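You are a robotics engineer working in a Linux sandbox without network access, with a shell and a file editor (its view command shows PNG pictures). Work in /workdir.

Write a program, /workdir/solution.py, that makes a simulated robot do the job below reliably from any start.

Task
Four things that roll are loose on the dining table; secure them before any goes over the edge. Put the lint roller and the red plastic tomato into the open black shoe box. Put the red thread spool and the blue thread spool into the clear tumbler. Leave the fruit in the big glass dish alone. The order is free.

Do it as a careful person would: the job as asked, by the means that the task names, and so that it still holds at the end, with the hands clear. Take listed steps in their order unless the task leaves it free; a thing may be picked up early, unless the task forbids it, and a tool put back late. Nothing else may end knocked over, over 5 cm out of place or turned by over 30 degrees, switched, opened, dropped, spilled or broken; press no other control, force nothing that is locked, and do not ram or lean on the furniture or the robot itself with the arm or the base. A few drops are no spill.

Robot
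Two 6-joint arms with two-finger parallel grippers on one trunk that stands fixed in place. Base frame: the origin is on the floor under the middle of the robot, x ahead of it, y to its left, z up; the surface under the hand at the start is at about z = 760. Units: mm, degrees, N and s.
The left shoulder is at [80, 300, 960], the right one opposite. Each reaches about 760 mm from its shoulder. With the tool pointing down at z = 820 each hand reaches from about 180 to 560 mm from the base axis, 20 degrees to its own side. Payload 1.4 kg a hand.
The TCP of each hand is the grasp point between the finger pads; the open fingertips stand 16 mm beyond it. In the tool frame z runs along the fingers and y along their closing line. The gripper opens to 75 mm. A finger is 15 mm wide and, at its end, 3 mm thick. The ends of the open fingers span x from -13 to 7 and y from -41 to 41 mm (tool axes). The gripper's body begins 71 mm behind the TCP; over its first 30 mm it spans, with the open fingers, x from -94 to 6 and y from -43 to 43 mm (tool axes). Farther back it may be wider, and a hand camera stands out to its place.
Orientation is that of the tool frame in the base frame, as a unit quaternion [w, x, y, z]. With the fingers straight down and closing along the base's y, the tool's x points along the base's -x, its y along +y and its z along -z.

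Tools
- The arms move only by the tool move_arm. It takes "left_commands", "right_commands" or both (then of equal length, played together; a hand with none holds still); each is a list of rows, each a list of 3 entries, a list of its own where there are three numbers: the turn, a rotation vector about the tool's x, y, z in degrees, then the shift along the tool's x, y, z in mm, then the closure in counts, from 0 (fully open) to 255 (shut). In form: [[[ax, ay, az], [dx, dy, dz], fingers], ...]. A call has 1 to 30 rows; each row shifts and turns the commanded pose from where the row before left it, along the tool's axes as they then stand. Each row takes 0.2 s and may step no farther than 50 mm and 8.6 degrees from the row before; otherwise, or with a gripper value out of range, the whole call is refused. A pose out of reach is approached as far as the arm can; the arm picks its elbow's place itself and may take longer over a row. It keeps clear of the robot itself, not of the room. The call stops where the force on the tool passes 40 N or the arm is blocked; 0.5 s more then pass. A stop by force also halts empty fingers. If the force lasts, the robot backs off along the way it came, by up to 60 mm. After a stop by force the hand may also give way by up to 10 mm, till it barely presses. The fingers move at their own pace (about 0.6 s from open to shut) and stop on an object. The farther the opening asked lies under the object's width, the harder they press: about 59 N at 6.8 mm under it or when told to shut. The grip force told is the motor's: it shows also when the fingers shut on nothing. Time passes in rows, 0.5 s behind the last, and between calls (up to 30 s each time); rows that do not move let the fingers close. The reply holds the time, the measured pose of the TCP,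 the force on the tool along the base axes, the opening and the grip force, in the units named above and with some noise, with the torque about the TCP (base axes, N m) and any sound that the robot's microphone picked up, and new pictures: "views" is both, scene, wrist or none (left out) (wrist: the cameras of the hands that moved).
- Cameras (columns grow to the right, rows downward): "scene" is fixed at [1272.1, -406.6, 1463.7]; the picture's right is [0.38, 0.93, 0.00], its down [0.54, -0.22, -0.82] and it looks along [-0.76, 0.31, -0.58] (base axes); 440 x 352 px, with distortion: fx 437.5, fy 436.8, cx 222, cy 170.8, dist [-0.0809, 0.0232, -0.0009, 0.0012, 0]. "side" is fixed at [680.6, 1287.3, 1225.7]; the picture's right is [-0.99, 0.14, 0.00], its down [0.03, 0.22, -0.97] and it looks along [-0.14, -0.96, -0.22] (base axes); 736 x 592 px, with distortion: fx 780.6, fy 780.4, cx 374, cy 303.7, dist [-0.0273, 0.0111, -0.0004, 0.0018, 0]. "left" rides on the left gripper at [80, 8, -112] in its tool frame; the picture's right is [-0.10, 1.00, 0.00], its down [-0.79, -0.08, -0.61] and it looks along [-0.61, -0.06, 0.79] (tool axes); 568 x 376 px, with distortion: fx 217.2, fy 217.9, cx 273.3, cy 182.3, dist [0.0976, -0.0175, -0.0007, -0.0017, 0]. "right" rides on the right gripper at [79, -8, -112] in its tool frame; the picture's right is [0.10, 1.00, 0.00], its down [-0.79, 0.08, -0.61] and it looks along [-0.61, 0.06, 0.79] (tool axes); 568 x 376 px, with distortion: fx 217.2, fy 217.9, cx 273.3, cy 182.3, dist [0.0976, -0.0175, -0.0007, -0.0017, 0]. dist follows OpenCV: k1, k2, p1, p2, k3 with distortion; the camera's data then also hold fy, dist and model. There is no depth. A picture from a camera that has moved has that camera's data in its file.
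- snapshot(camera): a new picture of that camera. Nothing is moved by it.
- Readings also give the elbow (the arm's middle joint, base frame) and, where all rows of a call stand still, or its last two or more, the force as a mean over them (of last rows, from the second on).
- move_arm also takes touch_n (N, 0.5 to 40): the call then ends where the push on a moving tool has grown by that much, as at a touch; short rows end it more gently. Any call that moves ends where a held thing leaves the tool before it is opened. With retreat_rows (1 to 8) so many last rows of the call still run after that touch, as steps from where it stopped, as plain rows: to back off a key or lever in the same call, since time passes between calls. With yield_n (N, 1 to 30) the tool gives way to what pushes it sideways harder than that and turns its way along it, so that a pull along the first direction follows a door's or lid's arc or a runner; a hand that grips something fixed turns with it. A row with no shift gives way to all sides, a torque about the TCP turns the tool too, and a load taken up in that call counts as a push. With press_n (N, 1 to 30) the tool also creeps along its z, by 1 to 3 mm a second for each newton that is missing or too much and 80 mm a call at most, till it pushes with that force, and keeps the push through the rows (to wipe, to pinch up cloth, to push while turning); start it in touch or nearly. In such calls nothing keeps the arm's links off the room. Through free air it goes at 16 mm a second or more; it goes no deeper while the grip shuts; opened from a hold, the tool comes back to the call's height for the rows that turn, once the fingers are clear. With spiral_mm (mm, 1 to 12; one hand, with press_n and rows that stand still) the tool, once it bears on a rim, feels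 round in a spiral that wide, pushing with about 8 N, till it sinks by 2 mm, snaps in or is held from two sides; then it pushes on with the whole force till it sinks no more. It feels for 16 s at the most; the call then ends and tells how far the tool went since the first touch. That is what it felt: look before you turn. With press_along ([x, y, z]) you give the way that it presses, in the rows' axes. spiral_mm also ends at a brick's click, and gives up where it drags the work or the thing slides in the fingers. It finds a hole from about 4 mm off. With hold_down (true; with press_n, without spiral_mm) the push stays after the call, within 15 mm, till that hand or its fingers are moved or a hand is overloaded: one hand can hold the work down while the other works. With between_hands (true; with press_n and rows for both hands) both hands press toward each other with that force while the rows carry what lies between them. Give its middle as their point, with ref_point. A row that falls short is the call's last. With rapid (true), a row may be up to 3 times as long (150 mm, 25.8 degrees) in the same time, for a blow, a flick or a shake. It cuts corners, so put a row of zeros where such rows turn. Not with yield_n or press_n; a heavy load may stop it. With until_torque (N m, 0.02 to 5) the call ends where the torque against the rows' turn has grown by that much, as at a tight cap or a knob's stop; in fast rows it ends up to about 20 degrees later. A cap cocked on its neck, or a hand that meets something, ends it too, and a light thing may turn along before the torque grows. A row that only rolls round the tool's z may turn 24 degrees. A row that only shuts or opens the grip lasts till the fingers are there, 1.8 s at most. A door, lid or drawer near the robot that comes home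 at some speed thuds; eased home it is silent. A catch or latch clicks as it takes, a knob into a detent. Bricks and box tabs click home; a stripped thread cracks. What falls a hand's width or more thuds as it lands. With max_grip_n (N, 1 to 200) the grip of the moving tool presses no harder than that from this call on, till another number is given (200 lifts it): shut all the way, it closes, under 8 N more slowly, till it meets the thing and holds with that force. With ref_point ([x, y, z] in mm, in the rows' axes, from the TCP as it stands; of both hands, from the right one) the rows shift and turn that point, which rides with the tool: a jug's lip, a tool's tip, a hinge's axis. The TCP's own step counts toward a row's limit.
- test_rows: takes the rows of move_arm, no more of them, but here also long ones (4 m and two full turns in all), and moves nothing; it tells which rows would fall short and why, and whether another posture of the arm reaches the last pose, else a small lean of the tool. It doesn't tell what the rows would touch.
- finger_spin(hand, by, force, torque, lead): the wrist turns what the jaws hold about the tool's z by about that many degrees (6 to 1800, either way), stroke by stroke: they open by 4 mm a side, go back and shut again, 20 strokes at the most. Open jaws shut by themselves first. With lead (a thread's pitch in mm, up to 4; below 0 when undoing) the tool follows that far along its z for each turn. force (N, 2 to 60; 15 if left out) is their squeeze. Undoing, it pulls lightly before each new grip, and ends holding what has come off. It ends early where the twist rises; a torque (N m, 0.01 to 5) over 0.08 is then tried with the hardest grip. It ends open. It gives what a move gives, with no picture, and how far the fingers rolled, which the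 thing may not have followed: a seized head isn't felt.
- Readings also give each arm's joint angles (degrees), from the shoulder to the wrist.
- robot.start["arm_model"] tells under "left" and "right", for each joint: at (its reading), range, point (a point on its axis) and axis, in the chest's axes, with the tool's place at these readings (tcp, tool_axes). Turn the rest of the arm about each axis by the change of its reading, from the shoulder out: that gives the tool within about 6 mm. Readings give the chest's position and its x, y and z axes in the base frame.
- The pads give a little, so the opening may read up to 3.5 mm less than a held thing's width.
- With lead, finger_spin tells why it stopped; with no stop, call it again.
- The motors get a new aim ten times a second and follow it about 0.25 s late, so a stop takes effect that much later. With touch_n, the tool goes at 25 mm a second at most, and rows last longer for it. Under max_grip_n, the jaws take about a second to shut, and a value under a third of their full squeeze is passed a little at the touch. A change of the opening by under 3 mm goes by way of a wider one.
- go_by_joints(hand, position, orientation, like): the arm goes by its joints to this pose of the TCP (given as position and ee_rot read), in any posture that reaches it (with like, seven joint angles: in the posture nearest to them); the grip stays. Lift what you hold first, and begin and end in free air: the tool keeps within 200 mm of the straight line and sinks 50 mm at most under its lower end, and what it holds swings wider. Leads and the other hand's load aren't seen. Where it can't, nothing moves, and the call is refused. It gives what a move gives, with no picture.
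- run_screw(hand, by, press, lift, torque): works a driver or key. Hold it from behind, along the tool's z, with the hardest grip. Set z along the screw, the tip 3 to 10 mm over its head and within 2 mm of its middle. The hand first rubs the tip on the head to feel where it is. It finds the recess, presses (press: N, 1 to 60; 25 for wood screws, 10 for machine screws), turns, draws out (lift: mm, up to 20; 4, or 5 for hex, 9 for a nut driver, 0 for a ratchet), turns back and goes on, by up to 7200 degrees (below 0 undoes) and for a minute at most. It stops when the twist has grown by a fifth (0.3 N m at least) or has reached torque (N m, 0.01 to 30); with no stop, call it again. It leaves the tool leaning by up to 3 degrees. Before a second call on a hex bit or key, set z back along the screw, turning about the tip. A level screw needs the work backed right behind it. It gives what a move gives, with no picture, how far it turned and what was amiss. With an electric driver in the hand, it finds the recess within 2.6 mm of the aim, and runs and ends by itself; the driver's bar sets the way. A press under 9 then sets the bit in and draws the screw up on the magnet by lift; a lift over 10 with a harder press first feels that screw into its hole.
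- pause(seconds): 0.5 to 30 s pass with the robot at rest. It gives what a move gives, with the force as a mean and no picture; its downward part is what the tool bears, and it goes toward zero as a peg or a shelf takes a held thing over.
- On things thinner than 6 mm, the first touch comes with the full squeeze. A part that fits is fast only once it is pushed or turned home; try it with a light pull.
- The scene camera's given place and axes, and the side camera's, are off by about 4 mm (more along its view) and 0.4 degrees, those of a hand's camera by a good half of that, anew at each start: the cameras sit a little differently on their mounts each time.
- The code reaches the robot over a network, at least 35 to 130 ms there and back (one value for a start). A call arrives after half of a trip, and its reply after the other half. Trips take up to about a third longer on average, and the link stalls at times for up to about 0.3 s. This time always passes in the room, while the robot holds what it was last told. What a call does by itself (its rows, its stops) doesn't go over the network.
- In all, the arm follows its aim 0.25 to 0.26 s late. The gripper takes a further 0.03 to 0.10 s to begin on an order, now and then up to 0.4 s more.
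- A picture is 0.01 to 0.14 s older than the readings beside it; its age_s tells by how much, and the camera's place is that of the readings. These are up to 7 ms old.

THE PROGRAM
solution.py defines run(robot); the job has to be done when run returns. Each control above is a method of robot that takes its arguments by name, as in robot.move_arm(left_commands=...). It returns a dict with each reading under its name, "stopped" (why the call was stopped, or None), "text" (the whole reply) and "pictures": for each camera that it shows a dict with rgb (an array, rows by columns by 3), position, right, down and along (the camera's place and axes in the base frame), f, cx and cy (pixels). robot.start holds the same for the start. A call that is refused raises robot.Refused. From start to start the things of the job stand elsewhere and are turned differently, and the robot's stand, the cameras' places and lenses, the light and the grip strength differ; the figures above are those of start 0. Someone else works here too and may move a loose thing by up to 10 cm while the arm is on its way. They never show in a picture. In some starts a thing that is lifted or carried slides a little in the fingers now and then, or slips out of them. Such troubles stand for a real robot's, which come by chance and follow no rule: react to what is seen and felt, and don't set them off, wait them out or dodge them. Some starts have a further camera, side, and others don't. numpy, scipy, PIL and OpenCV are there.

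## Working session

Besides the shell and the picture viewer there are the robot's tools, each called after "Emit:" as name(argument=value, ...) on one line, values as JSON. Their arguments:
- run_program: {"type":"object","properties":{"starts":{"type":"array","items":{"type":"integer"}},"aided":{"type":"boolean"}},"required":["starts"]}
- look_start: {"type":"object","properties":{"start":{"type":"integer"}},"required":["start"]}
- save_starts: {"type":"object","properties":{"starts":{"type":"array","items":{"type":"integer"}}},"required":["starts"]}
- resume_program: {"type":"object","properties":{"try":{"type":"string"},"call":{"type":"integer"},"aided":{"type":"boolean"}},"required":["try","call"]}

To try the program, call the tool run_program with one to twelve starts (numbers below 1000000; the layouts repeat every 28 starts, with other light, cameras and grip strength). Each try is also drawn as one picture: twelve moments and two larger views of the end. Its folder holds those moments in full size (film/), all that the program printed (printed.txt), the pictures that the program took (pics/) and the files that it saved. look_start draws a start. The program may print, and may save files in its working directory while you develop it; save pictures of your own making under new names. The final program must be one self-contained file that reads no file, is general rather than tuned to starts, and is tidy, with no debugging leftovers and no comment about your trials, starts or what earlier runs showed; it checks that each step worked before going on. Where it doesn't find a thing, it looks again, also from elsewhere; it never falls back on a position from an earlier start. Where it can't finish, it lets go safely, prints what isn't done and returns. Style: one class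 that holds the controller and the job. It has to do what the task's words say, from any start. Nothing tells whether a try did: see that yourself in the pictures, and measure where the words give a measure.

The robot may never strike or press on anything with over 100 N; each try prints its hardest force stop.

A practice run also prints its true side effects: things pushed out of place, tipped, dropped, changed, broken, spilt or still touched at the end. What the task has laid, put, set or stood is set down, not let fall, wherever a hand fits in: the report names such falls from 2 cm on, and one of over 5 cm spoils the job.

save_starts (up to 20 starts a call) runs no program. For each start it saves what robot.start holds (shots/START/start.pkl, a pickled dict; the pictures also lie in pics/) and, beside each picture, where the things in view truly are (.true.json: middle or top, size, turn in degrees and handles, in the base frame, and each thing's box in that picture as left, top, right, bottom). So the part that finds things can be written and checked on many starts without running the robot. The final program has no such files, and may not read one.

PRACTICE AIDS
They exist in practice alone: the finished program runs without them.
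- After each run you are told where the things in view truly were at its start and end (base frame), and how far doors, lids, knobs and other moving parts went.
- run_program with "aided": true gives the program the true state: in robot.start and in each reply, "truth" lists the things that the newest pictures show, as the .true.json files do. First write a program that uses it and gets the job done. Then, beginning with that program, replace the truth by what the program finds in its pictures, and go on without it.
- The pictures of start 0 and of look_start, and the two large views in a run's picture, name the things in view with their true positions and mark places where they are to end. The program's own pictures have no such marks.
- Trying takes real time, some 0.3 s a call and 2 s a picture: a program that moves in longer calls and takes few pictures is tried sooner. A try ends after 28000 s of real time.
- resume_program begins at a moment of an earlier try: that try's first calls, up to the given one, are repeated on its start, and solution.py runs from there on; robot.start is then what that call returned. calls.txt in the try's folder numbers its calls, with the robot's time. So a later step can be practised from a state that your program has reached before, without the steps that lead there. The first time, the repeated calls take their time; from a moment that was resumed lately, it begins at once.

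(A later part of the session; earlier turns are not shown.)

```bash
cd /workdir; cat src/c_plan.py
```

```text
    # Planning

    def evolve(self, cost, seeds, spread, rounds, keep=24, last=3):
        """Improve the best seeds by random steps; gives the survivors and their costs, best first.

        cost(candidates, limits) may skip its dear part for candidates that are over their limit.
        """
        costs, drift = cost(seeds, None), np.zeros_like(seeds)
        for i in range(rounds):
            order = np.argsort(costs)[:int(keep * (last / keep) ** min(1.5 * i / rounds, 1))]
            seeds, costs, drift = seeds[order], costs[order], drift[order]
            shape = (len(seeds), max(10, 200 // len(seeds)), seeds.shape[1])
            size = np.exp(self.random.uniform(-1.5 - 2 * i / rounds, 0, shape[:2] + (1,)))
            steps = self.random.normal(size=shape) * (self.random.random(shape) < 0.5) * size
            steps = steps * spread + drift[:, None] * self.random.normal(0.2, 0.4, size.shape)
            kids = (seeds[:, None] + steps).reshape(-1, shape[2])
            marks = cost(kids, np.repeat(costs, shape[1])).reshape(shape[:2])
            rows, best = np.arange(len(seeds)), marks.argmin(1)
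            step = steps[rows, best] * (marks[rows, best] < costs)[:, None]
            seeds, drift = seeds + step, 0.7 * drift + step
            costs = np.minimum(costs, marks[rows, best])
        order = np.argsort(costs)
        return seeds[order], costs[order]

    @staticmethod
    def promising(costs, limits):
        """The candidates worth a full rating; the costs of the others are put out of the race."""
        chosen = costs <= (np.sort(costs)[:500][-1] if limits is None else limits)
        costs[~chosen] = np.inf
        return chosen

    def obstacles(self, hand, skip=None):
        """Spheres of the loose things and of the other arm, which is parked for work on a thing."""
        other = OTHER[hand]
        q = PARKED[other] if skip else self.joints(other)
        centres, _ = self.arm_spheres(other, q, HAND[[5, -7, -1]])
        spheres = [np.column_stack([centres, np.full(len(centres), 85.0)])]
        return np.vstack(spheres + [self.body(name, self.place[name]) for name in HOME_OF
                                    if name in self.place and name != skip])

    @staticmethod
    def gap_to_spheres(centres, spheres):
        low, high = centres.reshape(-1, 3).min(0), centres.reshape(-1, 3).max(0)
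        away = np.linalg.norm(spheres[:, :3] - np.clip(spheres[:, :3], low, high), axis=1)
        gap = np.full(centres.shape[:-1], 100, np.float32)
        x, y, z = np.moveaxis(centres, -1, 0).astype(np.float32, order="C")
        for a, b, c, radius in spheres[away < spheres[:, 3] + 70].astype(np.float32):
            gap = np.minimum(gap, np.sqrt((x - a) ** 2 + (y - b) ** 2 + (z - c) ** 2) - radius)
        return gap

    def gap_to_container(self, name, centres, solid):
        x, y, z = np.moveaxis(apply(inverse(self.place[name]), centres), -1, 0)
        if name == "tumbler":
            side, above = np.hypot(x, y) - TUMBLER_RADIUS, z - TUMBLER_HEIGHT - 0.5
        else:
            x, y, above = np.abs(x) - BOX[0] + 1, np.abs(y) - BOX[1] + 1, z - BOX[2]
            side = np.where((x > 0) & (y > 0), np.hypot(x, y), np.maximum(x, y))
        side = (side if solid else np.abs(side)) - 1.5
        return np.where((side > 0) & (above > 0), np.hypot(side, above), np.maximum(side, above))

    def gaps(self, centres, radii, obstacles, solid):
        """Each sphere's distance from the obstacles and containers, these hollow or solid."""
        gap = self.gap_to_spheres(centres, obstacles)
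        for name in FLOOR.keys() & self.place.keys():
            gap = np.minimum(gap, self.gap_to_container(name, centres, solid))
        return gap - radii

    def arm_gap(self, hand, q, carried, obstacles, solid):
        """The least clearance of the arm at joints q; the table may come a little nearer."""
        centres, radii = self.arm_spheres(hand, q, carried)
        above_table = centres[..., 2] - radii - TABLE
        above_table = np.maximum(above_table, 2 * above_table)
        return np.minimum(self.gaps(centres, radii, obstacles, solid), above_table).min(-1)

    def load(self, name, in_tool):
        """Spheres of a held thing in the tool's frame, the wider the more it could swing there."""
        spheres = self.body(name, np.eye(4))
        centres = apply(in_tool, spheres[:, :3])
        lever = np.linalg.norm(centres.reshape((-1,) + spheres[:, :3].shape), axis=-1).mean(0)
        radii = spheres[:, 3] + 0.1 * np.maximum(lever - 70, 0)
        return np.concatenate([centres, 0 * centres[..., :1] + radii[:, None]], -1)

    def holds(self, hand):
        return self.held is not None and self.held.hand == hand

    def carried(self, hand):
        """Spheres of a hand and of what it holds."""
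        load = [self.load(self.held.name, self.held.pose)] if self.holds(hand) else []
        return np.vstack([hand_spheres(self.opening[hand]), *load])

    def load_gap(self, hand, q, load, obstacles, solid):
        centres = apply(forward(hand, q)[0], load[..., :3])
        return self.gaps(centres, load[..., 3], obstacles, solid).min(-1)

    def route(self, hand, goal):
        """Joints to pass on a clear way to the goal, with whatever the hand holds."""
        start = self.joints(hand)
        carried, obstacles = self.carried(hand), self.obstacles(hand)
        ends = forward(hand, np.stack([start, goal]))[0]
        count = int(np.clip(np.ptp(apply(ends, carried[:, :3]), axis=0).max() / 40, 4, 14))

        def stops(vias):
            return np.stack([start + 0 * vias[:, :6], vias[:, :6], vias[:, 6:],
                             goal + 0 * vias[:, :6]], 1)

        def cost(vias, limits):
            q = between(stops(vias), [count] * 3)
            marks = apply(forward(hand, q)[0], carried[[0, -1], :3])
            length = np.linalg.norm(np.diff(marks, axis=1), axis=-1).mean(-1)
            costs = 0.004 * length.sum(1) + strain(q).mean(1) + 0.002 * np.abs(
                np.diff(q, axis=1)).sum((1, 2))
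            if self.holds(hand):
                back = np.maximum(origin(ends)[:, 0].min() - marks[:, :, 0, 0], 0)
                costs += 0.02 * back.mean(1) + 0.004 * (marks[:, :, 0, 2].mean(1) - TABLE)
            live = self.promising(costs, limits)
            if live.any():
                gap = self.arm_gap(hand, q[live], carried, obstacles, True)
                costs[live] += (crowding(gap - 8)[:, 1:] * (length[live] + 5) / 40).sum(1)
            return costs

        direct = np.concatenate([(2 * start + goal) / 3, (start + 2 * goal) / 3])
        way = between(stops(direct[None]), [count] * 3)[0]
        gap = self.arm_gap(hand, way, carried, obstacles, True)
        if gap.min() < min(30, gap[0] - 1, gap[-1] - 1):
            spread = np.tile([6.0, 10, 12, 12, 8, 15], 2)
            lifts = [np.append(joints_for(hand, shift(up * Z_AXIS) @ ends[0]),
                               joints_for(hand, shift(up * Z_AXIS) @ ends[1]))
                     for up in (20, 50, 100, 150)]
            seeds = np.vstack([direct, lifts, direct + spread * self.random.normal(size=(150, 12))])
            vias, _ = self.evolve(cost, seeds, spread, 12, keep=10, last=2)
            way = between(stops(vias[:1]), [count] * 3)[0]
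            if self.arm_gap(hand, way, carried, obstacles, True).min() < min(4, gap[0] - 3):
                raise Hitch("no clear way")
        return way

    def stroke(self, hand, contact, blend, depth, rise):
        """Joints at a contact, at the given depth short of it, and risen clear from there.

        The first piece keeps to the plane of the pads, blend degrees off the fingers' line;
        rise holds how far the second piece goes up, comes back and pitches outward.
        """
        angle = np.radians(blend)
        near = contact @ shift(-depth * np.stack([np.sin(angle), 0 * angle, np.cos(angle)], -1))
        out = unit((origin(contact) - SHOULDER[hand]) * [1, 1, 0])
        clear = nudge(near, np.hstack([rise[:, :1] * Z_AXIS - rise[:, 1:2] * out,
                                       rise[:, 2:] * np.cross(out, Z_AXIS)]))
        return joints_for(hand, np.stack([contact, near, clear], 1))

    def is_lying(self, name):
        return name != "tomato" and abs(self.place[name][2, 2]) < 0.7

    def grasp_poses(self, name, grasps):
        """Tool poses for grasps given as heading, pitch, lean and offset along the thing."""
        heading, pitch, lean = grasps[:, :3].T
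        offset = np.clip(grasps[:, 3], -3, 5)
        pose = self.place[name]
        if self.is_lying(name):
            own = np.degrees(np.arctan2(pose[1, 2], pose[0, 2]))
            heading = own + 180 * np.round((heading - own) / 180)
        spot = origin(pose) + {"lint roller": (40 + 8 * offset[:, None]) * pose[:3, 2],
                               "tomato": (2 + 0.3 * offset[:, None]) * Z_AXIS}.get(
            name, (2 if self.is_lying(name) else 8 + 0.5 * offset[:, None]) * Z_AXIS)
        return (shift(spot) @ turn(2, heading) @ turn(0, lean) @ turn(1, -pitch) @ FINGERS_DOWN
                @ shift(-PAD_CENTRE))

    def grasp_stroke(self, hand, name, grasps):
        rise = np.column_stack([np.full(len(grasps), 50), grasps[:, 5:7]])
        return self.stroke(hand, self.grasp_poses(name, grasps), grasps[:, 4], 45, rise)

    def sight_cost(self, name, cameras):
        """The cost of cameras that have a thing off their middle, or from a side that hides it."""
        pose = self.place[name]
        seen = origin(inverse(cameras) @ pose)
        off_view = np.abs(seen[..., :2] / seen[..., 2:] + [0, 0.3]) - [0.4, 0.22]
        costs = 10 * np.maximum(off_view, 0).sum(-1)
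        for sight in self.bad_sights[name] + [pose[:3, 2]] * (HOME_OF[name] == "tumbler"):
            costs += 8 * np.exp(50 * (np.abs(unit(origin(cameras - pose)) @ sight) - 1))
        return costs

    def grasp_cost(self, hand, name, grasps, limits):
        stroke = self.grasp_stroke(hand, name, grasps)
        tools = forward(hand, stroke)[0]
        free_lean = 28 if name == "tomato" or self.is_lying(name) else 5
        costs = (strain(stroke).max(1) + self.sight_cost(name, tools[:, 1:] @ self.mount[hand]).sum(1)
                 + ((grasps[:, 1:7] / [60, free_lean, 4, 40, 100, 25]) ** 2).sum(1))
        live = self.promising(costs, limits)
        if live.any():
            q, fingers = between(stroke[live], [3, 2]), hand_spheres(GRIPS[name].before)
            obstacles, own = self.obstacles(hand, name), self.body(name, self.place[name])
            load = self.load(name, inverse(tools[live, :1]) @ self.place[name])
            gap = self.arm_gap(hand, q, fingers, obstacles, False)
            gap[:, -1] = self.arm_gap(hand, q[:, -1], fingers, obstacles, True) - 8
            palm = self.gap_to_spheres(apply(tools[live, 0], HAND[:, :3]), own) - HAND[:, 3]
            lifted = self.load_gap(hand, q[:, 1:4], load, obstacles, False)
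            costs[live] += (crowding(gap.min(1)) + 0.5 * crowding(palm.min(1) + 4)
                            + 0.3 * crowding(lifted.min(1) + 6))
            if name == "tomato":
                pads = apply(forward(hand, q[:, :4])[0], fingers[:2 * len(FINGER), :3])
                leaf = self.gap_to_spheres(pads, own[1:]).min((1, 2))
                costs[live] += 4 * np.clip(1 - leaf / 16, 0, 1.5)
        return costs

    def release_poses(self, name, in_tool, releases):
        """Tool poses for releases given as heading, pitch, lean, x, y and the gap underneath."""
        home = HOME_OF[name]
        tool = (turn(2, releases[:, 0]) @ turn(0, releases[:, 2]) @ turn(1, -releases[:, 1])
                @ FINGERS_DOWN)
        thing = tool @ in_tool
        spheres = BODIES[name]
        under = ((thing[:, None, 2, :3] * spheres[:, :3]).sum(-1) - spheres[:, 3]).min(1)
        spot = np.column_stack([releases[:, 3:5], FLOOR[home] - under + 3 + np.abs(releases[:, 5])])
        return shift(apply(self.place[home], spot) - origin(thing)) @ tool

    def release_stroke(self, hand, name, in_tool, releases):
        depth, up = (15, 55) if HOME_OF[name] == "tumbler" else (45, 105)
        rise = np.column_stack([up + releases[:, 9], releases[:, 7:9]])
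        contact = self.release_poses(name, in_tool, releases)
        return self.stroke(hand, contact, releases[:, 6], depth, rise)

    def release_cost(self, hand, name, in_tool, rested, releases, limits):
        """The cost of releases, for a thing held at in_tool that rested with this axis upward."""
        stroke = self.release_stroke(hand, name, in_tool, releases)
        thing = forward(hand, stroke[:, 0])[0] @ in_tool
        home = HOME_OF[name]
        local = inverse(self.place[home]) @ thing
        costs = strain(stroke).max(1) + ((releases[:, 7:10] / [150, 30, 60]) ** 2).sum(1)
        if home == "tumbler":
            outside = np.hypot(local[:, 0, 3], local[:, 1, 3]) - 16
            costs += (0.05 * local[:, 2, 3] + 0.3 * np.maximum(local[:, 2, 3] - TUMBLER_HEIGHT, 0)
                      + 3 * np.maximum(outside, 0) + 2 * local[:, 2, 2] ** 4
                      + (np.linalg.norm(local[:, :2, 3] - self.free_side(), axis=1) / 14) ** 2)
        else:
            fall = local[:, 2, 3] - FLOOR[home] - RESTS[name][0][1]
            if name == "lint roller":
                fall += np.maximum(15 * local[:, 2, 2], 0)
            else:
                leafy_side = unit(self.leaves[:, :3].sum(0) * [1, 1, 0])
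                fall += np.maximum(LEAFY_OFFSET * local[:, 2, :3] @ leafy_side, 0)
            outside = np.abs(local[:, :2, 3]) - BOX[:2] + 30
            costs += (0.08 * fall + 0.2 * np.maximum(fall - 12, 0) + 2 * np.maximum(fall - 40, 0)
                      + 0.025 * np.maximum(fall - 22, 0) ** 2 + 5 * np.maximum(outside, 0).sum(1))
            if name == "tomato":
                costs += 5 * (1 - thing[:, 2, :3] @ rested)
            else:
                costs += (local[:, 2, 2] / 0.3) ** 2 + (releases[:, 2] / 70) ** 2
                if not self.is_home("tomato"):
                    costs += self.room_cost(hand, local)
        live = self.promising(costs, limits)
        if live.any():
            q, fingers = between(stroke[live], [3, 5]), hand_spheres(GRIPS[name].after)
            obstacles = self.obstacles(hand, name)
            load = self.load(name, in_tool if in_tool.ndim == 2 else in_tool[live, None])
            gap = self.arm_gap(hand, q, fingers, obstacles, False) - self.caution[name]
            carried = self.load_gap(hand, q, load, obstacles, False) - 2 * self.caution[name]
            top = np.minimum(self.arm_gap(hand, q[:, -1], fingers, obstacles, True),
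                             self.load_gap(hand, q[:, -1:], load, obstacles, True)[:, 0])
            away = apply(inverse(thing[live, None]) @ forward(hand, q[:, 4:])[0], fingers[:, :3])
            leaving = self.gap_to_spheres(away, BODIES[name]) - fingers[:, 3]
            costs[live] += (crowding(gap.min(1)) + crowding(carried.min(1)) + crowding(top - 5)
                            + (0 if home == "tumbler" else crowding(leaving.min((1, 2)) + 10)))
        return costs

    def free_side(self):
        """Where in the tumbler, from its middle, the next spool should go."""
        toward_robot = unit((SHOULDER["right"] - origin(self.place["tumbler"]))[:2])
        for name in self.contents("tumbler"):
            offset = (origin(self.place[name]) - origin(self.place["tumbler"]))[:2]
            return -14 * unit(offset + toward_robot)
        return 14 * toward_robot

    def room_cost(self, hand, local):
        """The cost of laying the roller where the tomato would best be set down."""
        box = self.place["shoe box"]
        spots = self.grid(np.array([[-110, -50], [111, 51]]), 20, 33.0)
        reach = np.linalg.norm(apply(box, spots)[:, :2] - SHOULDER["left"][:2], axis=1)
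        centres = apply(local, BODIES["lint roller"][::2, :3])
        apart = np.linalg.norm(spots[:, None] - centres[:, None], axis=-1)
        room = (apart - BODIES["lint roller"][::2, 3]).min(-1)
        return (0.05 * np.maximum(60 - room, 0) + 0.02 * np.maximum(reach - 580, 0)).min(1)

    def release_seeds(self, name, count):
        reach = (14, 14, 70) if HOME_OF[name] == "tumbler" else (125, 65, 20)
        return self.random.uniform([-180, -50, -50, -reach[0], -reach[1], 0, -30, 0, 0, -10],
                                   [180, 70, 50, *reach, 60, 60, 20, 20], (count, 10))

    def move_cost(self, hand, name, moves, limits):
        """The cost of moves, each a grasp followed by a release."""
        grasps, releases = moves[:, :7], moves[:, 7:]
        in_tool = inverse(self.grasp_poses(name, grasps)) @ self.place[name]
        costs = self.release_cost(hand, name, in_tool, self.place[name][2, :3], releases, limits)
        live = np.isfinite(costs)
        if live.any():
            left = None if limits is None else (limits - costs)[live]
            costs[live] += self.grasp_cost(hand, name, grasps[live], left)
        return costs

    def plan(self, hand, name):
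        """The best grasp with a release that suits it."""
        plan = SimpleNamespace(hand=hand, name=name, cost=np.inf, slide=np.zeros(3))
        if max(np.linalg.norm(origin(self.place[one])[:2] - SHOULDER[hand][:2])
               for one in (name, HOME_OF[name])) > 900:
            return plan
        seeds = self.random.uniform([-180, -45, -25, -3, -20, 0, 0], [180, 60, 25, 5, 30, 60, 15],
                                    (3000, 7))
        if name != "tomato" and not self.is_lying(name):
            seeds[:, 2] = 0
        grasps, costs = self.evolve(partial(self.grasp_cost, hand, name), seeds, GRASP_STEP, 5,
                                    keep=60, last=40)
        if costs[0] > WORST_COST:
            return plan
        grasps = grasps[costs < costs[0] + 6]
        seeds = np.hstack([grasps[self.random.integers(len(grasps), size=8000)],
                           self.release_seeds(name, 8000)])
        seeds[::2, 8] = seeds[::2, 1]
        moves, costs = self.evolve(partial(self.move_cost, hand, name), seeds, MOVE_STEP, 70, 60)
        plan.cost, plan.grasp, plan.release = costs[0], moves[0, :7], moves[0, 7:]
        return plan

    @contextmanager
    def supposing(self, places):
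        """Plan as if things stood at these places."""
        kept, self.place = self.place, {**self.place, **places}
        try:
            yield
        finally:
            self.place = kept

    def slid(self, offset):
        """The places of the box and its contents after a slide."""
        return {name: shift(offset) @ self.place[name]
                for name in ("shoe box", *self.contents("shoe box"))}

    def direct_plan(self, name):
        """The best plan of either hand; the search is repeated while it is poor."""
        plans, hands = [], SHOULDER
        for _ in range(3):
            plans += [self.plan(hand, name) for hand in hands]
            best = min(plans, key=lambda plan: plan.cost)
            hands = {plan.hand for plan in plans if plan.cost < 2 * best.cost}
            if best.cost < GOOD_COST:
                break
        return best

    def best_plan(self, name):
        """The best plan, which may begin by drawing a far box nearer."""
        plan = self.direct_plan(name)
        if plan.cost > POOR_COST and HOME_OF[name] == "shoe box" and self.slides < MOST_SLIDES:
            offset = self.way_nearer()
            if offset.any():
                with self.supposing(self.slid(offset)):
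                    nearer = self.direct_plan(name)
                nearer.cost, nearer.slide = nearer.cost + SLIDE_COST, offset
                return nearer if nearer.cost < plan.cost else plan
        return plan

    def cost_after(self, plan, name):
        """What moving another thing would cost once the plan is carried out."""
        if plan.cost > WORST_COST:
            return np.inf
        in_tool = inverse(self.grasp_poses(plan.name, plan.grasp[None])[0]) @ self.place[plan.name]
        with self.supposing(self.slid(plan.slide)):
            released = self.release_poses(plan.name, in_tool, plan.release[None])[0] @ in_tool
            self.place[plan.name] = self.rest_below(plan.name, released)
            return min(self.best_plan(name).cost, WORST_COST)

    def choose(self, names):
        """The plan to carry out next: a spool if it is easy, else the better order for the box."""
        plans = []
        for name in names:
            if HOME_OF[name] == "tumbler":
                plans.append(self.best_plan(name))
                if plans[-1].cost < GOOD_COST:
                    return plans[-1]
        boxed, orders = [name for name in names if HOME_OF[name] == "shoe box"], []
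        for name in boxed:
            plan = self.best_plan(name)
            later = sum(self.cost_after(plan, other) for other in boxed if other != name)
            orders.append((plan.cost + later, plan))
            if plan.cost + later < 1.5 * GOOD_COST:
                break
        if orders:
            plans.append(min(orders, key=lambda order: order[0])[1])
        return min(plans, key=lambda plan: plan.cost)

    def revise_grasp(self, plan):
        """Adapt a plan a little to new measurements."""
        first = np.append(plan.grasp, plan.release)

        def cost(moves, limits):
            change = (((moves - first) / MOVE_STEP)[:, :7] ** 2).sum(1) * 2
            return change + self.move_cost(plan.hand, plan.name, moves, limits)

        moves, costs = self.evolve(cost, first[None], MOVE_STEP / 2, 14, keep=1, last=1)
        if costs[0] > 1.5 * plan.cost + 4:
            raise Hitch(f"the grasp of the {plan.name} has to be planned anew")
        plan.grasp, plan.release = moves[0, :7], moves[0, 7:]

    def revise_release(self, afresh):
        """The stroke that sets the held thing down, adapted a little or also searched afresh."""
        held = self.held
        first, size = held.release, 0.1 if afresh else 1.0

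        def cost(releases, limits):
            change = np.minimum(size * (((releases - first) / RELEASE_STEP) ** 2).sum(1),
                                1 if afresh else np.inf)
            return change + self.release_cost(held.hand, held.name, held.pose, held.rested,
                                              releases, limits)

        seeds = np.vstack([first, self.release_seeds(held.name, 6000 if afresh else 0)])
        releases, costs = self.evolve(cost, seeds, RELEASE_STEP, 40 if afresh else 20, keep=30)
        if costs[0] > WORST_COST:
            raise Hitch(f"no good way to set the {held.name} down")
        held.release = releases[0]
        return self.release_stroke(held.hand, held.name, held.pose, releases[:1])[0]

    def way_nearer(self):
        """A clear shift that brings a far box nearer by a useful length, or else zero."""
        here = origin(self.place["shoe box"])
        stood = here if self.box_stood is None else self.box_stood
        reach = self.gap_to_container("shoe box", (SHOULDER["left"] * [1, 1, 0])[None], True)[0]
        longest = min(reach - EASY_REACH, FARTHEST_SLIDE - np.linalg.norm(here - stood))
        spheres = [self.body(name, self.place[name]) for name in HOME_OF
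                   if name in self.place and not self.contains("shoe box", self.place[name])]
        if "tumbler" in self.place:
            spheres.append([[*self.middle("tumbler"), TUMBLER_RADIUS]])
        spheres, inward = np.vstack(spheres), unit(-here * [1, 1, 0])
        options, room = [], np.minimum(1.4 * spheres[:, 3], 35)
        for heading in (0, 30, -30):
            offsets = np.outer(np.arange(0, longest + 1, 5), turn(2, heading)[:3, :3] @ inward)
            gaps = self.gap_to_container("shoe box", spheres[:, :3] - offsets[:, None], True)
            clear = (gaps >= np.minimum(gaps[:1] - 3, spheres[:, 3] + room)).all(1)
            options += list(offsets[np.logical_and.accumulate(clear)])
        return max((offset for offset in options if offset @ inward > 19),
                   key=lambda offset: offset @ inward, default=np.zeros(3))

    def wall_stroke(self, hand, grips):
        rise = np.tile([45.0, 0, 0], (len(grips), 1))
        return self.stroke(hand, self.place["shoe box"] @ grips, np.zeros(len(grips)), 40, rise)

    def wall_grip(self, offset):
        """The hand, and its pose in the box's frame, for sliding the box by one of its walls."""
        grips = np.array([
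            turn(2, 90.0 * side) @ shift([BOX[side % 2] - 1, along, BOX[2] - 12])
            @ turn(2, heading) @ turn(1, pitch) @ FINGERS_DOWN
            for side in range(4) for along in np.linspace(-1, 1, 9) * (BOX[1 - side % 2] - 25)
            for heading in (90, -90) for pitch in range(-60, 61, 10)])
        fingers, options = hand_spheres(WALL_OPENING), []
        for hand in SHOULDER:
            costs = 3 * (1 + grips[:, 2, 2])
            for places in ({}, self.slid(offset)):
                with self.supposing(places):
                    q = between(self.wall_stroke(hand, grips), [2, 2])
                    obstacles = self.obstacles(hand, "shoe box")
                    gap = self.arm_gap(hand, q, fingers, obstacles, False).min(1)
                    top = self.arm_gap(hand, q[:, -1], fingers, obstacles, True)
                costs += 2 * strain(q).max(1) + crowding(gap) + crowding(top - 5)
            options.append((costs.min(), hand, grips[costs.argmin()]))
        cost, hand, grip = min(options, key=lambda option: option[0])
        if cost > WORST_COST / 2:
            raise Hitch("no good way to take hold of the shoe box")
        return hand, grip

    def viewpoint(self, hand, target, distance, steepness, tried):
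        """Joints from which the hand's camera sees a point well, and their cost."""
        start, carried = self.joints(hand), self.carried(hand)
        obstacles, around = self.obstacles(hand), target + 25 * circle(6)

        def cost(q, limits):
            tool = forward(hand, q)[0]
            camera = tool @ self.mount[hand]
            x, y, z = apply(inverse(camera), target[None])[:, 0].T
            sight = origin(camera) - target
            z = np.maximum(z, 20)
            costs = (strain(q) + (x / z / 0.6) ** 2 + ((y / z + 0.45) / 0.15) ** 2
                     + ((np.linalg.norm(sight, axis=1) - distance) / 90) ** 2
                     + ((np.arcsin(unit(sight)[:, 2]) - np.radians(steepness)) / 0.3) ** 2
                     + 6 * self.behind_box(origin(camera)[:, None], around).mean(1)
                     + 0.1 * np.maximum(TABLE + BOX[2] + 45 - tool[:, 2, 3], 0)
                     + (((q - start) / [60, 80, 80, 100, 60, 120]) ** 2).sum(1))
            for eye in tried:
                costs += 4 * np.exp(-np.sum((origin(camera) - eye) ** 2, 1) / 90 ** 2)
            live = self.promising(costs, limits)
            if live.any():
                costs[live] += crowding(self.arm_gap(hand, q[live], carried, obstacles, True) - 20)
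            return costs

        seeds = self.random.uniform([-60, -10, 40, -20, -30, -100], [60, 60, 120, 84, 30, 100],
                                    (3000, 6))
        q, costs = self.evolve(cost, np.vstack([start, seeds]), np.array([8, 8, 10, 12, 10, 25]),
                               14, keep=12)
        return q[0], costs[0]
```

```bash
cd /workdir; cat src/d_job.py; cat dev/build.sh dev/mkdbg.sh; cat dev/ed.py; cat dev/an.py; cat dev/rj.py; cat dev/show.py
```

```text
    # Moving

    def send(self, hand, rows, views="none"):
        try:
            self.reading = self.robot.move_arm(**{hand + "_commands": rows}, views=views)
        except self.robot.Refused as refusal:
            self.command[hand] = self.read_tool(hand)
            raise Hitch(f"refused: {refusal}") from refusal
        if self.reading["stopped"]:
            self.command[hand] = self.read_tool(hand)
            raise Hitch(f"stopped: {self.reading['stopped']}")
        if self.holds(hand) and not self.grips(hand, self.held.name):
            raise Hitch(f"the {self.held.name} left the fingers")

    def still(self, hand, views="none"):
        self.send(hand, [[[0, 0, 0], [0, 0, 0], self.closure[hand]]], views)

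    def grips(self, hand, name):
        return GRIPS[name].least <= self.reading[hand + "_gripper_width"] <= GRIPS[name].most

    def open(self, hand, opening):
        closure = round(255 * (1 - opening / FULL_OPENING))
        self.opening[hand] = opening
        if closure != self.closure[hand]:
            self.closure[hand] = closure
            self.still(hand)

    def shut(self, hand):
        self.closure[hand] = 255
        self.still(hand)
        self.still(hand)

    def sag(self, hand, q):
        """How far the joints give under the weight of the held thing."""
        if not self.holds(hand):
            return 0.0
        turned = q[:, None] + np.eye(7, 6, -1)
        heights = (forward(hand, turned)[0] @ self.held.pose)[..., 2, 3]
        return (heights[:, :1] - heights[:, 1:]) * JOINT_GIVE * GRIPS[self.held.name].weight

    def aim(self, hand, stops):
        """Command these joint readings, one to a row."""
        rows = []
        for pose in forward(hand, stops)[0]:
            step = difference(inverse(self.command[hand]) @ pose, np.eye(4))
            rows.append([step[3:].tolist(), step[:3].tolist(), self.closure[hand]])
            self.command[hand] = pose
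        for first in range(0, len(rows), 30):
            self.send(hand, rows[first:first + 30])

    def follow(self, hand, way, pace):
        """Move along a way of joints at pace mm a row, leading each joint by its friction."""
        way = between(np.vstack([self.joints(hand), way]), [4] * len(way))
        side, aims = np.zeros(6), [joints_for(hand, self.command[hand])]
        for q, step in zip(way[1:], np.diff(way, axis=0)):
            side = np.clip(side + step / 0.3, -1, 1)
            aims.append(q - self.joint_error(hand, self.state) + JOINT_LAG * side)
        aims = np.array(aims)
        aims[1:] -= self.sag(hand, way[1:])
        aims[1:, 2] = np.maximum(aims[1:, 2], STRAIGHTEST_ELBOW)
        poses = forward(hand, aims)[0]
        steps = difference(poses[1:], poses[:-1])
        lengths = np.maximum(np.linalg.norm(steps[:, :3], axis=1) / pace,
                             np.linalg.norm(steps[:, 3:], axis=1) / min(7.0, pace / 3))
        passed = np.append(0, np.cumsum(lengths + 1e-6))
        count = int(passed[-1]) + 1
        times = np.convolve(np.r_[0, np.arange(count + 1), count] / count, [0.5, 0.5], "valid")[1:]
        self.let_play(hand, np.linalg.norm(steps * [1, 1, 1, 2, 2, 2], axis=1).sum())
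        self.aim(hand, np.stack([np.interp(times * passed[-1], passed, joint)
                                 for joint in aims.T], 1))

    def settle(self, hand, goal, tolerance):
        """Correct what friction has left of the way to the goal."""
        for _ in range(5):
            miss = difference(self.tool(hand), forward(hand, goal)[0])
            if np.linalg.norm(miss[:3]) < tolerance and np.linalg.norm(miss[3:]) < 1.5:
                return
            if np.linalg.norm(miss[:3]) > 25:
                if self.holds(hand):
                    self.caution[self.held.name] = min(self.caution[self.held.name] + 2, 6)
                raise Hitch("the arm is held up")
            steps = np.outer([0.5, 1], np.clip(goal - self.joints(hand), -0.8, 0.8))
            aims = joints_for(hand, self.command[hand]) + steps
            aims[:, 2] = np.maximum(aims[:, 2], STRAIGHTEST_ELBOW)
            self.aim(hand, aims)

    def travel(self, hand, goal):
        """Go through free air, where a wide miss shows that the robot has cut a command short."""
        self.follow(hand, self.route(hand, goal)[1:], CARRY if self.held else FAST)
        miss = difference(self.tool(hand), forward(hand, goal)[0])
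        if np.linalg.norm(miss * [1, 1, 1, 4, 4, 4]) > 15:
            self.command[hand] = nudge(self.command[hand], miss)
            self.follow(hand, goal[None], SLOW)

    def back_out(self):
        """Leave a tight place along the stroke that led into it."""
        if self.way_out:
            hand, stroke = self.way_out
            way = between(stroke, [6, 8])
            apart = np.linalg.norm(origin(forward(hand, way)[0]) - origin(self.tool(hand)), axis=1)
            self.way_out = None
            self.follow(hand, way[min(apart.argmin() + 1, len(way) - 1):], SLOW * 1.5)

    def park(self, hand):
        if np.abs(self.joints(hand) - PARKED[hand]).max() > 8:
            self.travel(hand, PARKED[hand])

    # Looking

    def look(self, hand, wanted=()):
        """Take a picture with a hand and measure all that it shows; gives the names seen."""
        self.still(hand, "wrist")
        return self.study(self.view_of(hand, self.reading["pictures"][hand]), wanted)

    def look_from_scene(self, wanted=()):
        picture = self.robot.snapshot(camera="scene")["pictures"]["scene"]
        return self.study(self.view_of("scene", picture), wanted)

    def study(self, view, wanted):
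        seen = set()
        if self.holds(view.name):
            self.observe_held(view)
        elif view.name in SHOULDER and self.finger_checks[view.name] < 4:
            self.finger_checks[view.name] += 1
            self.observe_fingers(view)
        for name in THINGS:
            if not (self.held and self.held.name == name):
                if self.observe(view, name, name in wanted):
                    seen.add(name)
        return seen

    def look_at(self, name, target, distance, tried):
        """Look for a thing at a point, from another side than those tried."""
        steepness = 88 if name == "tomato" else 72 if self.is_home(name) else 60
        options = [(*self.viewpoint(hand, target, distance, steepness, tried), hand)
                   for hand in SHOULDER]
        q, _, hand = min(options, key=lambda option: option[1] + 3 * self.holds(option[2]))
        if abs(origin(forward(hand, q)[0])[1] - origin(self.tool(OTHER[hand]))[1]) < 330:
            self.park(OTHER[hand])
        self.travel(hand, q)
        tried.append(self.eye(hand))
        return name in self.look(hand, [name])

    def confirm(self, name):
        """Look at a thing's supposed place till it is sure; forget a place that stays empty."""
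        tried, misses = [sighting.eye for sighting in self.sightings[name]], 0
        for _ in range(4):
            misses += not self.look_at(name, self.middle(name), 310, tried)
            if self.is_sure(name):
                return True
            if misses > 1 + self.is_home(name):
                break
        self.last_known[name] = origin(self.place.pop(name))
        return False

    def find(self, name):
        """Make sure of a thing's place, going over the table with the hands' cameras if need be."""
        if self.is_sure(name):
            return True
        self.look_from_scene([name])
        if name in self.place and self.confirm(name):
            return True
        spots = self.grid(np.array([[440, -400], [701, 401]]), 200, TABLE + 25)
        last, tried = self.last_known.get(name, spots.mean(0) - 60 * X_AXIS), []
        for spot in [last, *sorted(spots, key=lambda spot: np.linalg.norm(spot - last))]:
            if self.look_at(name, spot, 380, tried) and self.confirm(name):
                return True
        return False

    # The job

    def pick(self, plan):
        """Approach a thing in steps, measuring it anew at each, and take it."""
        hand, name = plan.hand, plan.name
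        self.open(hand, GRIPS[name].before)
        stroke = self.grasp_stroke(hand, name, plan.grasp[None])[0]
        self.travel(hand, stroke[2])
        for stage in (2, 1, 0):
            expected = self.place[name]
            self.loosen(name, NUDGED_SD * [1, 1, 3, 1, 1, 1] / 2)
            if name not in self.look(hand, [name]) and stage:
                self.sightings[name] = []
                self.bad_sights[name].append(unit(self.eye(hand) - origin(expected)))
                raise Hitch(f"the {name} is not where it was")
            if np.linalg.norm(origin(self.place[name] - expected)) > (15, 20, 35)[stage]:
                self.leaf_view = 0.0
                raise Hitch(f"the {name} has moved")
            if stage:
                self.revise_grasp(plan)
            stroke = self.grasp_stroke(hand, name, plan.grasp[None])[0]
            self.way_out = hand, stroke
            goal = stroke[max(stage - 1, 0)]
            if np.linalg.norm(origin(forward(hand, goal)[0] - self.tool(hand))) > 6:
                self.follow(hand, goal[None], SLOW)
            self.settle(hand, goal, 2.5)
        self.shut(hand)
        self.sightings[name] = []
        if not self.grips(hand, name):
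            self.loosen(name, LOOSE_SD / 2)
            raise Hitch(f"the fingers missed the {name}")
        pose = self.place.pop(name)
        self.held = SimpleNamespace(hand=hand, name=name, taken_by=stroke, release=plan.release,
                                    pose=self.seated(name, inverse(self.tool(hand)) @ pose),
                                    rested=pose[2, :3])
        self.last_known[name] = origin(pose)
        self.opening[hand] = self.reading[hand + "_gripper_width"]
        self.follow(hand, stroke[1][None], SLOW)
        self.way_out = None
        self.look(hand)

    @staticmethod
    def seated(name, in_tool):
        """A pose in the tool's frame after the pads have centred and squared it."""
        axis = in_tool[:3, 2] * (name != "tomato")
        twist = np.degrees(np.cross(axis, axis * [1, 0, 1]))
        return nudge(in_tool, np.append(-in_tool[1, 3] * Y_AXIS, twist))

    def bring_over(self):
        """Carry the held thing over its container, and follow that if it has moved."""
        hand, home = self.held.hand, HOME_OF[self.held.name]
        searched = False
        for _ in range(4):
            self.park(OTHER[hand])
            self.travel(hand, self.revise_release(True)[2])
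            expected = self.place[home]
            self.loosen(home, NUDGED_SD / 2)
            if home in self.look_from_scene([home]) | self.look(hand, [home]) or searched:
                if np.linalg.norm(origin(self.place[home] - expected)) < 15:
                    return
            else:
                searched, self.sightings[home] = True, []
            if not self.find(home):
                break
        raise Hitch(f"the {home} could not be measured")

    def deliver(self):
        """Set the held thing down in its container, measuring both again on the way in."""
        hand, name = self.held.hand, self.held.name
        home = HOME_OF[name]
        self.bring_over()
        stroke = self.revise_release(False)
        self.follow(hand, stroke[2][None], SLOW)
        self.way_out = hand, stroke
        self.follow(hand, stroke[1][None], SLOW)
        self.settle(hand, stroke[1], 4)
        self.loosen(home, NUDGED_SD / 2)
        self.look(hand)
        stroke = self.revise_release(False)
        self.way_out = hand, stroke
        self.follow(hand, stroke[0][None], SLOW * 0.7)
        self.settle(hand, stroke[0], 3)
        self.loosen(home, NUDGED_SD)
        for content in self.contents(home):
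            self.loosen(content, LOOSE_SD / 3)
        self.let_go()
        self.back_out()
        self.look(hand, [name])

    def let_go(self):
        """Open the fingers where they are, and expect the thing to come to rest just below."""
        held, self.held = self.held, None
        tool = self.tool(held.hand)
        self.last_known[held.name] = origin(tool @ held.pose)
        self.put(held.name, self.rest_below(held.name, tool @ held.pose), LOOSE_SD / 2)
        self.sightings[held.name].append(SimpleNamespace(eye=self.eye(held.hand), plain=True))
        self.open(held.hand, GRIPS[held.name].after)
        self.still(held.hand)

    def rest_below(self, name, pose):
        rest, height, _ = RESTS[name][0]
        home = HOME_OF[name]
        floor = TABLE + (FLOOR[home] if self.contains(home, pose) else 0)
        if name == "lint roller":
            rest = turn(2, np.degrees(np.arctan2(pose[1, 2], pose[0, 2]))) @ rest
        return shift(np.append(pose[:2, 3], floor + height)) @ rest

    def slide_box(self, offset):
        """Pinch a wall of the box and slide it over the table; it is then measured anew."""
        self.slides += 1
        hand, grip = self.wall_grip(offset)
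        self.park(OTHER[hand])
        self.open(hand, WALL_OPENING)
        self.travel(hand, self.wall_stroke(hand, grip[None])[0, 2])
        expected = self.place["shoe box"]
        self.loosen("shoe box", NUDGED_SD)
        self.look_from_scene(["shoe box"])
        self.look(hand, ["shoe box"])
        if np.linalg.norm(origin(self.place["shoe box"] - expected)) > 20:
            raise Hitch("the shoe box has moved")
        stroke = self.wall_stroke(hand, grip[None])[0]
        self.way_out = hand, stroke
        self.follow(hand, stroke[::-1], SLOW)
        self.settle(hand, stroke[0], 4)
        self.shut(hand)
        if self.box_stood is None:
            self.box_stood = origin(self.place["shoe box"])
        way = shift(np.outer([0.25, 0.5, 0.75, 1], offset)) @ self.tool(hand)
        self.put("shoe box", shift(offset) @ self.place["shoe box"], 3 * NUDGED_SD)
        self.way_out = hand, self.wall_stroke(hand, grip[None])[0]
        self.follow(hand, joints_for(hand, way), SLOW / 2)
        self.open(hand, WALL_OPENING)
        self.still(hand)
        self.back_out()

    def way_back(self):
        """The shift that returns a box that was drawn nearer to its place, or None."""
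        if self.box_stood is not None and self.is_sure("shoe box"):
            offset = (self.box_stood - origin(self.place["shoe box"])) * [1, 1, 0]
            if np.linalg.norm(offset) > 20:
                return offset
        return None

    def recover(self):
        """After a hitch: give up a thing that has slipped out, and get the hands into free air."""
        if self.held and not self.grips(self.held.hand, self.held.name):
            held, self.held = self.held, None
            self.last_known[held.name] = origin(self.tool(held.hand)) * [1, 1, 0] + 785 * Z_AXIS
        for hand in SHOULDER:
            if self.closure[hand] == 255 and not self.holds(hand):
                self.open(hand, min(FULL_OPENING, self.reading[hand + "_gripper_width"] + 20))
        self.back_out()
        for hand in SHOULDER:
            q = self.joints(hand)
            if self.arm_gap(hand, q, self.carried(hand), self.obstacles(hand), True) < 5:
                self.follow(hand, (q - [0, 6, 0, 0, 0, 0])[None], SLOW)

    def put_back(self):
        """Return the held thing to where it was taken from."""
        hand, stroke = self.held.hand, self.held.taken_by
        self.travel(hand, stroke[2])
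        self.way_out = hand, stroke
        self.follow(hand, stroke[1::-1], SLOW)
        self.let_go()
        self.back_out()

    def step(self):
        """Do the next piece of work; gives False when there is none left."""
        if self.held:
            name = self.held.name
            self.tries[name] += 1
            if self.tries[name] % 4 and self.tries[name] < MOST_TRIES and self.find(HOME_OF[name]):
                self.deliver()
            else:
                self.put_back()
            return True
        for name in THINGS:
            if self.tries[name] < MOST_TRIES and not self.find(name):
                self.tries[name] += MOST_TRIES // 2
                return True
        names = [name for name, home in HOME_OF.items() if self.tries[name] < MOST_TRIES
                 and self.is_sure(name) and self.is_sure(home) and not self.is_home(name)]
        if not names:
            offset = self.way_back()
            if offset is None or self.slides > MOST_SLIDES + 2:
                return False
            self.slide_box(offset)
            return True
        if "tomato" in names and self.leaf_view < 0.9:
            self.look_at("tomato", self.middle("tomato"), 260, [])
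        plan = self.choose(names)
        if plan.slide.any():
            self.slide_box(plan.slide)
            return True
        self.tries[plan.name] += 1
        if plan.cost > WORST_COST:
            self.sightings[plan.name] = []
            raise Hitch(f"no good way to move the {plan.name}")
        self.park(OTHER[plan.hand])
        self.pick(plan)
        return True

    def attempt(self, action, *arguments):
        """Run an action; after a hitch, report it and recover."""
        try:
            return action(*arguments)
        except Hitch as hitch:
            print(f"Hitch: {hitch}")
        for _ in range(2):
            try:
                self.recover()
                break
            except Hitch as hitch:
                print(f"Hitch while recovering: {hitch}")
        return True

    def run(self):
        for name in ("scene", *SHOULDER):
            self.study(self.view_of(name, self.robot.start["pictures"][name]), ())
        for _ in range(MOST_STEPS):
            if not self.attempt(self.step):
                break
        for _ in range(3):
            if self.held:
                self.attempt(self.put_back)
        for hand in SHOULDER:
            self.attempt(self.park, hand)
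        undone = [name for name in HOME_OF if not (self.is_sure(name) and self.is_home(name))]
        for name in undone:
            print(f"Not done: the {name} is not known to be in the {HOME_OF[name]}.")
        if self.way_back() is not None:
            print("Not done: the shoe box is not back at its place.")
        elif not undone:
            print("Done: all four things were seen in their containers.")


def run(robot):
    Job(robot).run()
#!/bin/bash
cd /workdir; cat src/[a-d]_*.py > dev/prog.py
#!/bin/bash
cd /workdir; dev/build.sh; cat dev/prog.py dev/dbg.py > solution.py; python3 -c "import ast;ast.parse(open('solution.py').read())"
def sub(p,a,b):
    s=open(p).read(); assert s.count(a)==1,(p,a[:60],s.count(a)); open(p,'w').write(s.replace(a,b))
def cut(p,a,b,new):
    s=open(p).read(); i=s.index(a); j=s.index(b,i); open(p,'w').write(s[:i]+new+s[j:])
A,V,P,J=['/workdir/src/'+x for x in('a_head.py','b_vision.py','c_plan.py','d_job.py')]
from vt import *
import glob,re
def named(T,last):
    out={}; sp=[]
    for t in T:
        n={'plastic tomato':'tomato'}.get(t['name'],t['name'])
        if n=='thread spool': sp.append(t)
        elif n in THINGS or 'remote' in n: out[n]=t
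    if len(sp)==2: out['red spool'],out['blue spool']=sp
    elif sp:
        c=np.array(sp[0]['centre']); k=[n for n in('red spool','blue spool') if n in last]
        if k: out[min(k,key=lambda n:np.linalg.norm(c-last[n]['centre']))]=sp[0]
    return out
def truth_of(L):
    last={}; R=[]
    for n,k,o,j in L:
        cur=named(o.get('truth',[]),last); last={**last,**cur}; R.append((cur,last))
    return R
if __name__=='__main__':
  for run in sys.argv[1:]:
    for d in sorted(glob.glob(f'/workdir/runs/{run}*')):
        L=pickle.load(open(d+'/log.pkl','rb')); R=truth_of(L); E=open(d+'/events.txt').read().split('\n')
        print('==',d.split('/')[-1]); out=[]
        prev={}; bad={}
        for i,((n,k,o,j),(cur,last)) in enumerate(zip(L,R)):
            held=j['held']['name'] if j and j['held'] else None
            for m,t in cur.items():
                c=np.array(t['centre'],float)
                if m in prev and m!=held and np.linalg.norm(c-prev[m][1])>2.4: out.append((i,f'  {m} moved [{prev[m][0]}..{i}] {c-prev[m][1]} to {c} yaw {t["yaw"]}'))
                prev[m]=(i,c)
            if j:
                for m,P in j['place'].items():
                    if m in last:
                        c=np.array(last[m]['centre'],float); e=np.linalg.norm((origin(P)-c)[:2])
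                        b=e>(45 if m=='tomato' else 25)
                        if b and not bad.get(m): out.append((i,f'  !! {m} est {origin(P)} true {c}'))
                        bad[m]=b
        for e in E:
            if re.search(r'HITCH|STOP|\] release|\] pick',e): out.append((int(e[1:e.index(']')])+.5,e[:110]))
        for i,s in sorted(out,key=lambda x:x[0]): print(s if s[0]=='[' else f'[{i}]'+s)
from an import *
def job_at(L,i):
    """job as it stood when call i returned"""
    job=Job(Fake(L[0][2])); j=L[i][3]
    k=i
    while 'left_position' not in L[k][2]: k-=1
    job.reading=L[k][2]
    if j:
        job.place=dict(j['place']); job.state=j['state'].copy(); job.covariance=j['cov'].astype(float); job.leaves=j['leaves']; job.command=dict(j['command']); job.opening=dict(j['opening'])
        job.held=SimpleNamespace(**j['held']) if j['held'] else None
    return job
def rows_of(L,i):
    n,k,o,j=L[i]; h='left' if 'left_commands' in k else 'right'; P=[j['command'][h]]
    for r in k[h+'_commands'][::-1]:
        P.append(P[-1]@inverse(nudge(np.eye(4),np.array(r[1]+r[0],float))))
    return h,np.array(P[::-1])
if __name__=='__main__':
    L=pickle.load(open(f'/workdir/runs/{sys.argv[1]}/log.pkl','rb'))
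    for i in eval(sys.argv[2]):
        job=job_at(L,i); h,P=rows_of(L,i); q=joints_for(h,P)+job.joint_error(h,job.state)
        sp=hand_spheres(job.opening[h])
        if job.held: sp=np.vstack([sp,job.load(job.held.name,job.held.pose)])
        C,Rr=job.arm_spheres(h,q,sp); g=job.gaps(C,Rr,job.obstacles(h),False)
        print(i,h,'rows',len(P)-1,'t',L[i][2]['time_s'])
        for r in range(len(P)):
            k=g[r].argmin(); print('  ',origin(forward(h,q[r])[0]),q[r].round(),f'gap {g[r,k]:.0f} sphere',sp[k] if k<len(sp) else f'arm{k-len(sp)}','in box',apply(inverse(job.place['shoe box']),C[r,k][None])[0].round())
from rj import *
def pic(L,i,sc=1,cam=None):
    o=L[i][2]; cam=cam or list(o['pictures'])[0]; job=job_at(L,i); j2=job_at(L,min(i+1,len(L)-1)); job.place=j2.place; job.state=j2.state; job.leaves=j2.leaves
    v0=job.view_of(cam,L[0][2]['pictures'][cam]) if 0 else None
    v=job.view_of(cam,o['pictures'][cam]); it=[(n,P,(0,255,0),'') for n,P in job.place.items()]
    if j2.held and j2.held.hand==cam: it.append((j2.held.name,job.tool(cam)@j2.held.pose,(0,255,255),''))
    im=draw(job,v,it,sc)
    T=job.place.get('tomato')
    if j2.held and j2.held.name=='tomato': T=job.tool(j2.held.hand)@j2.held.pose
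    if T is not None and len(job.leaves):
        for u in job.project(v,apply(T,job.leaves[:,:3])): cv2.circle(im,tuple((u*sc).astype(int)),3,(255,0,255))
    return im
if __name__=='__main__':
    ims=[];lab=[]
    for a in sys.argv[2:]:
        run,idx=a.split(':'); L=pickle.load(open(glob.glob(f'/workdir/runs/{run}*')[0]+'/log.pkl','rb'))
        idx=eval(idx)
        for i in idx:
            if L[i][2].get('pictures'): ims.append(pic(L,i)); lab.append(i)
    mont(ims,3 if len(ims)>4 else 2,'m1.png',float(sys.argv[1]),lab)
```

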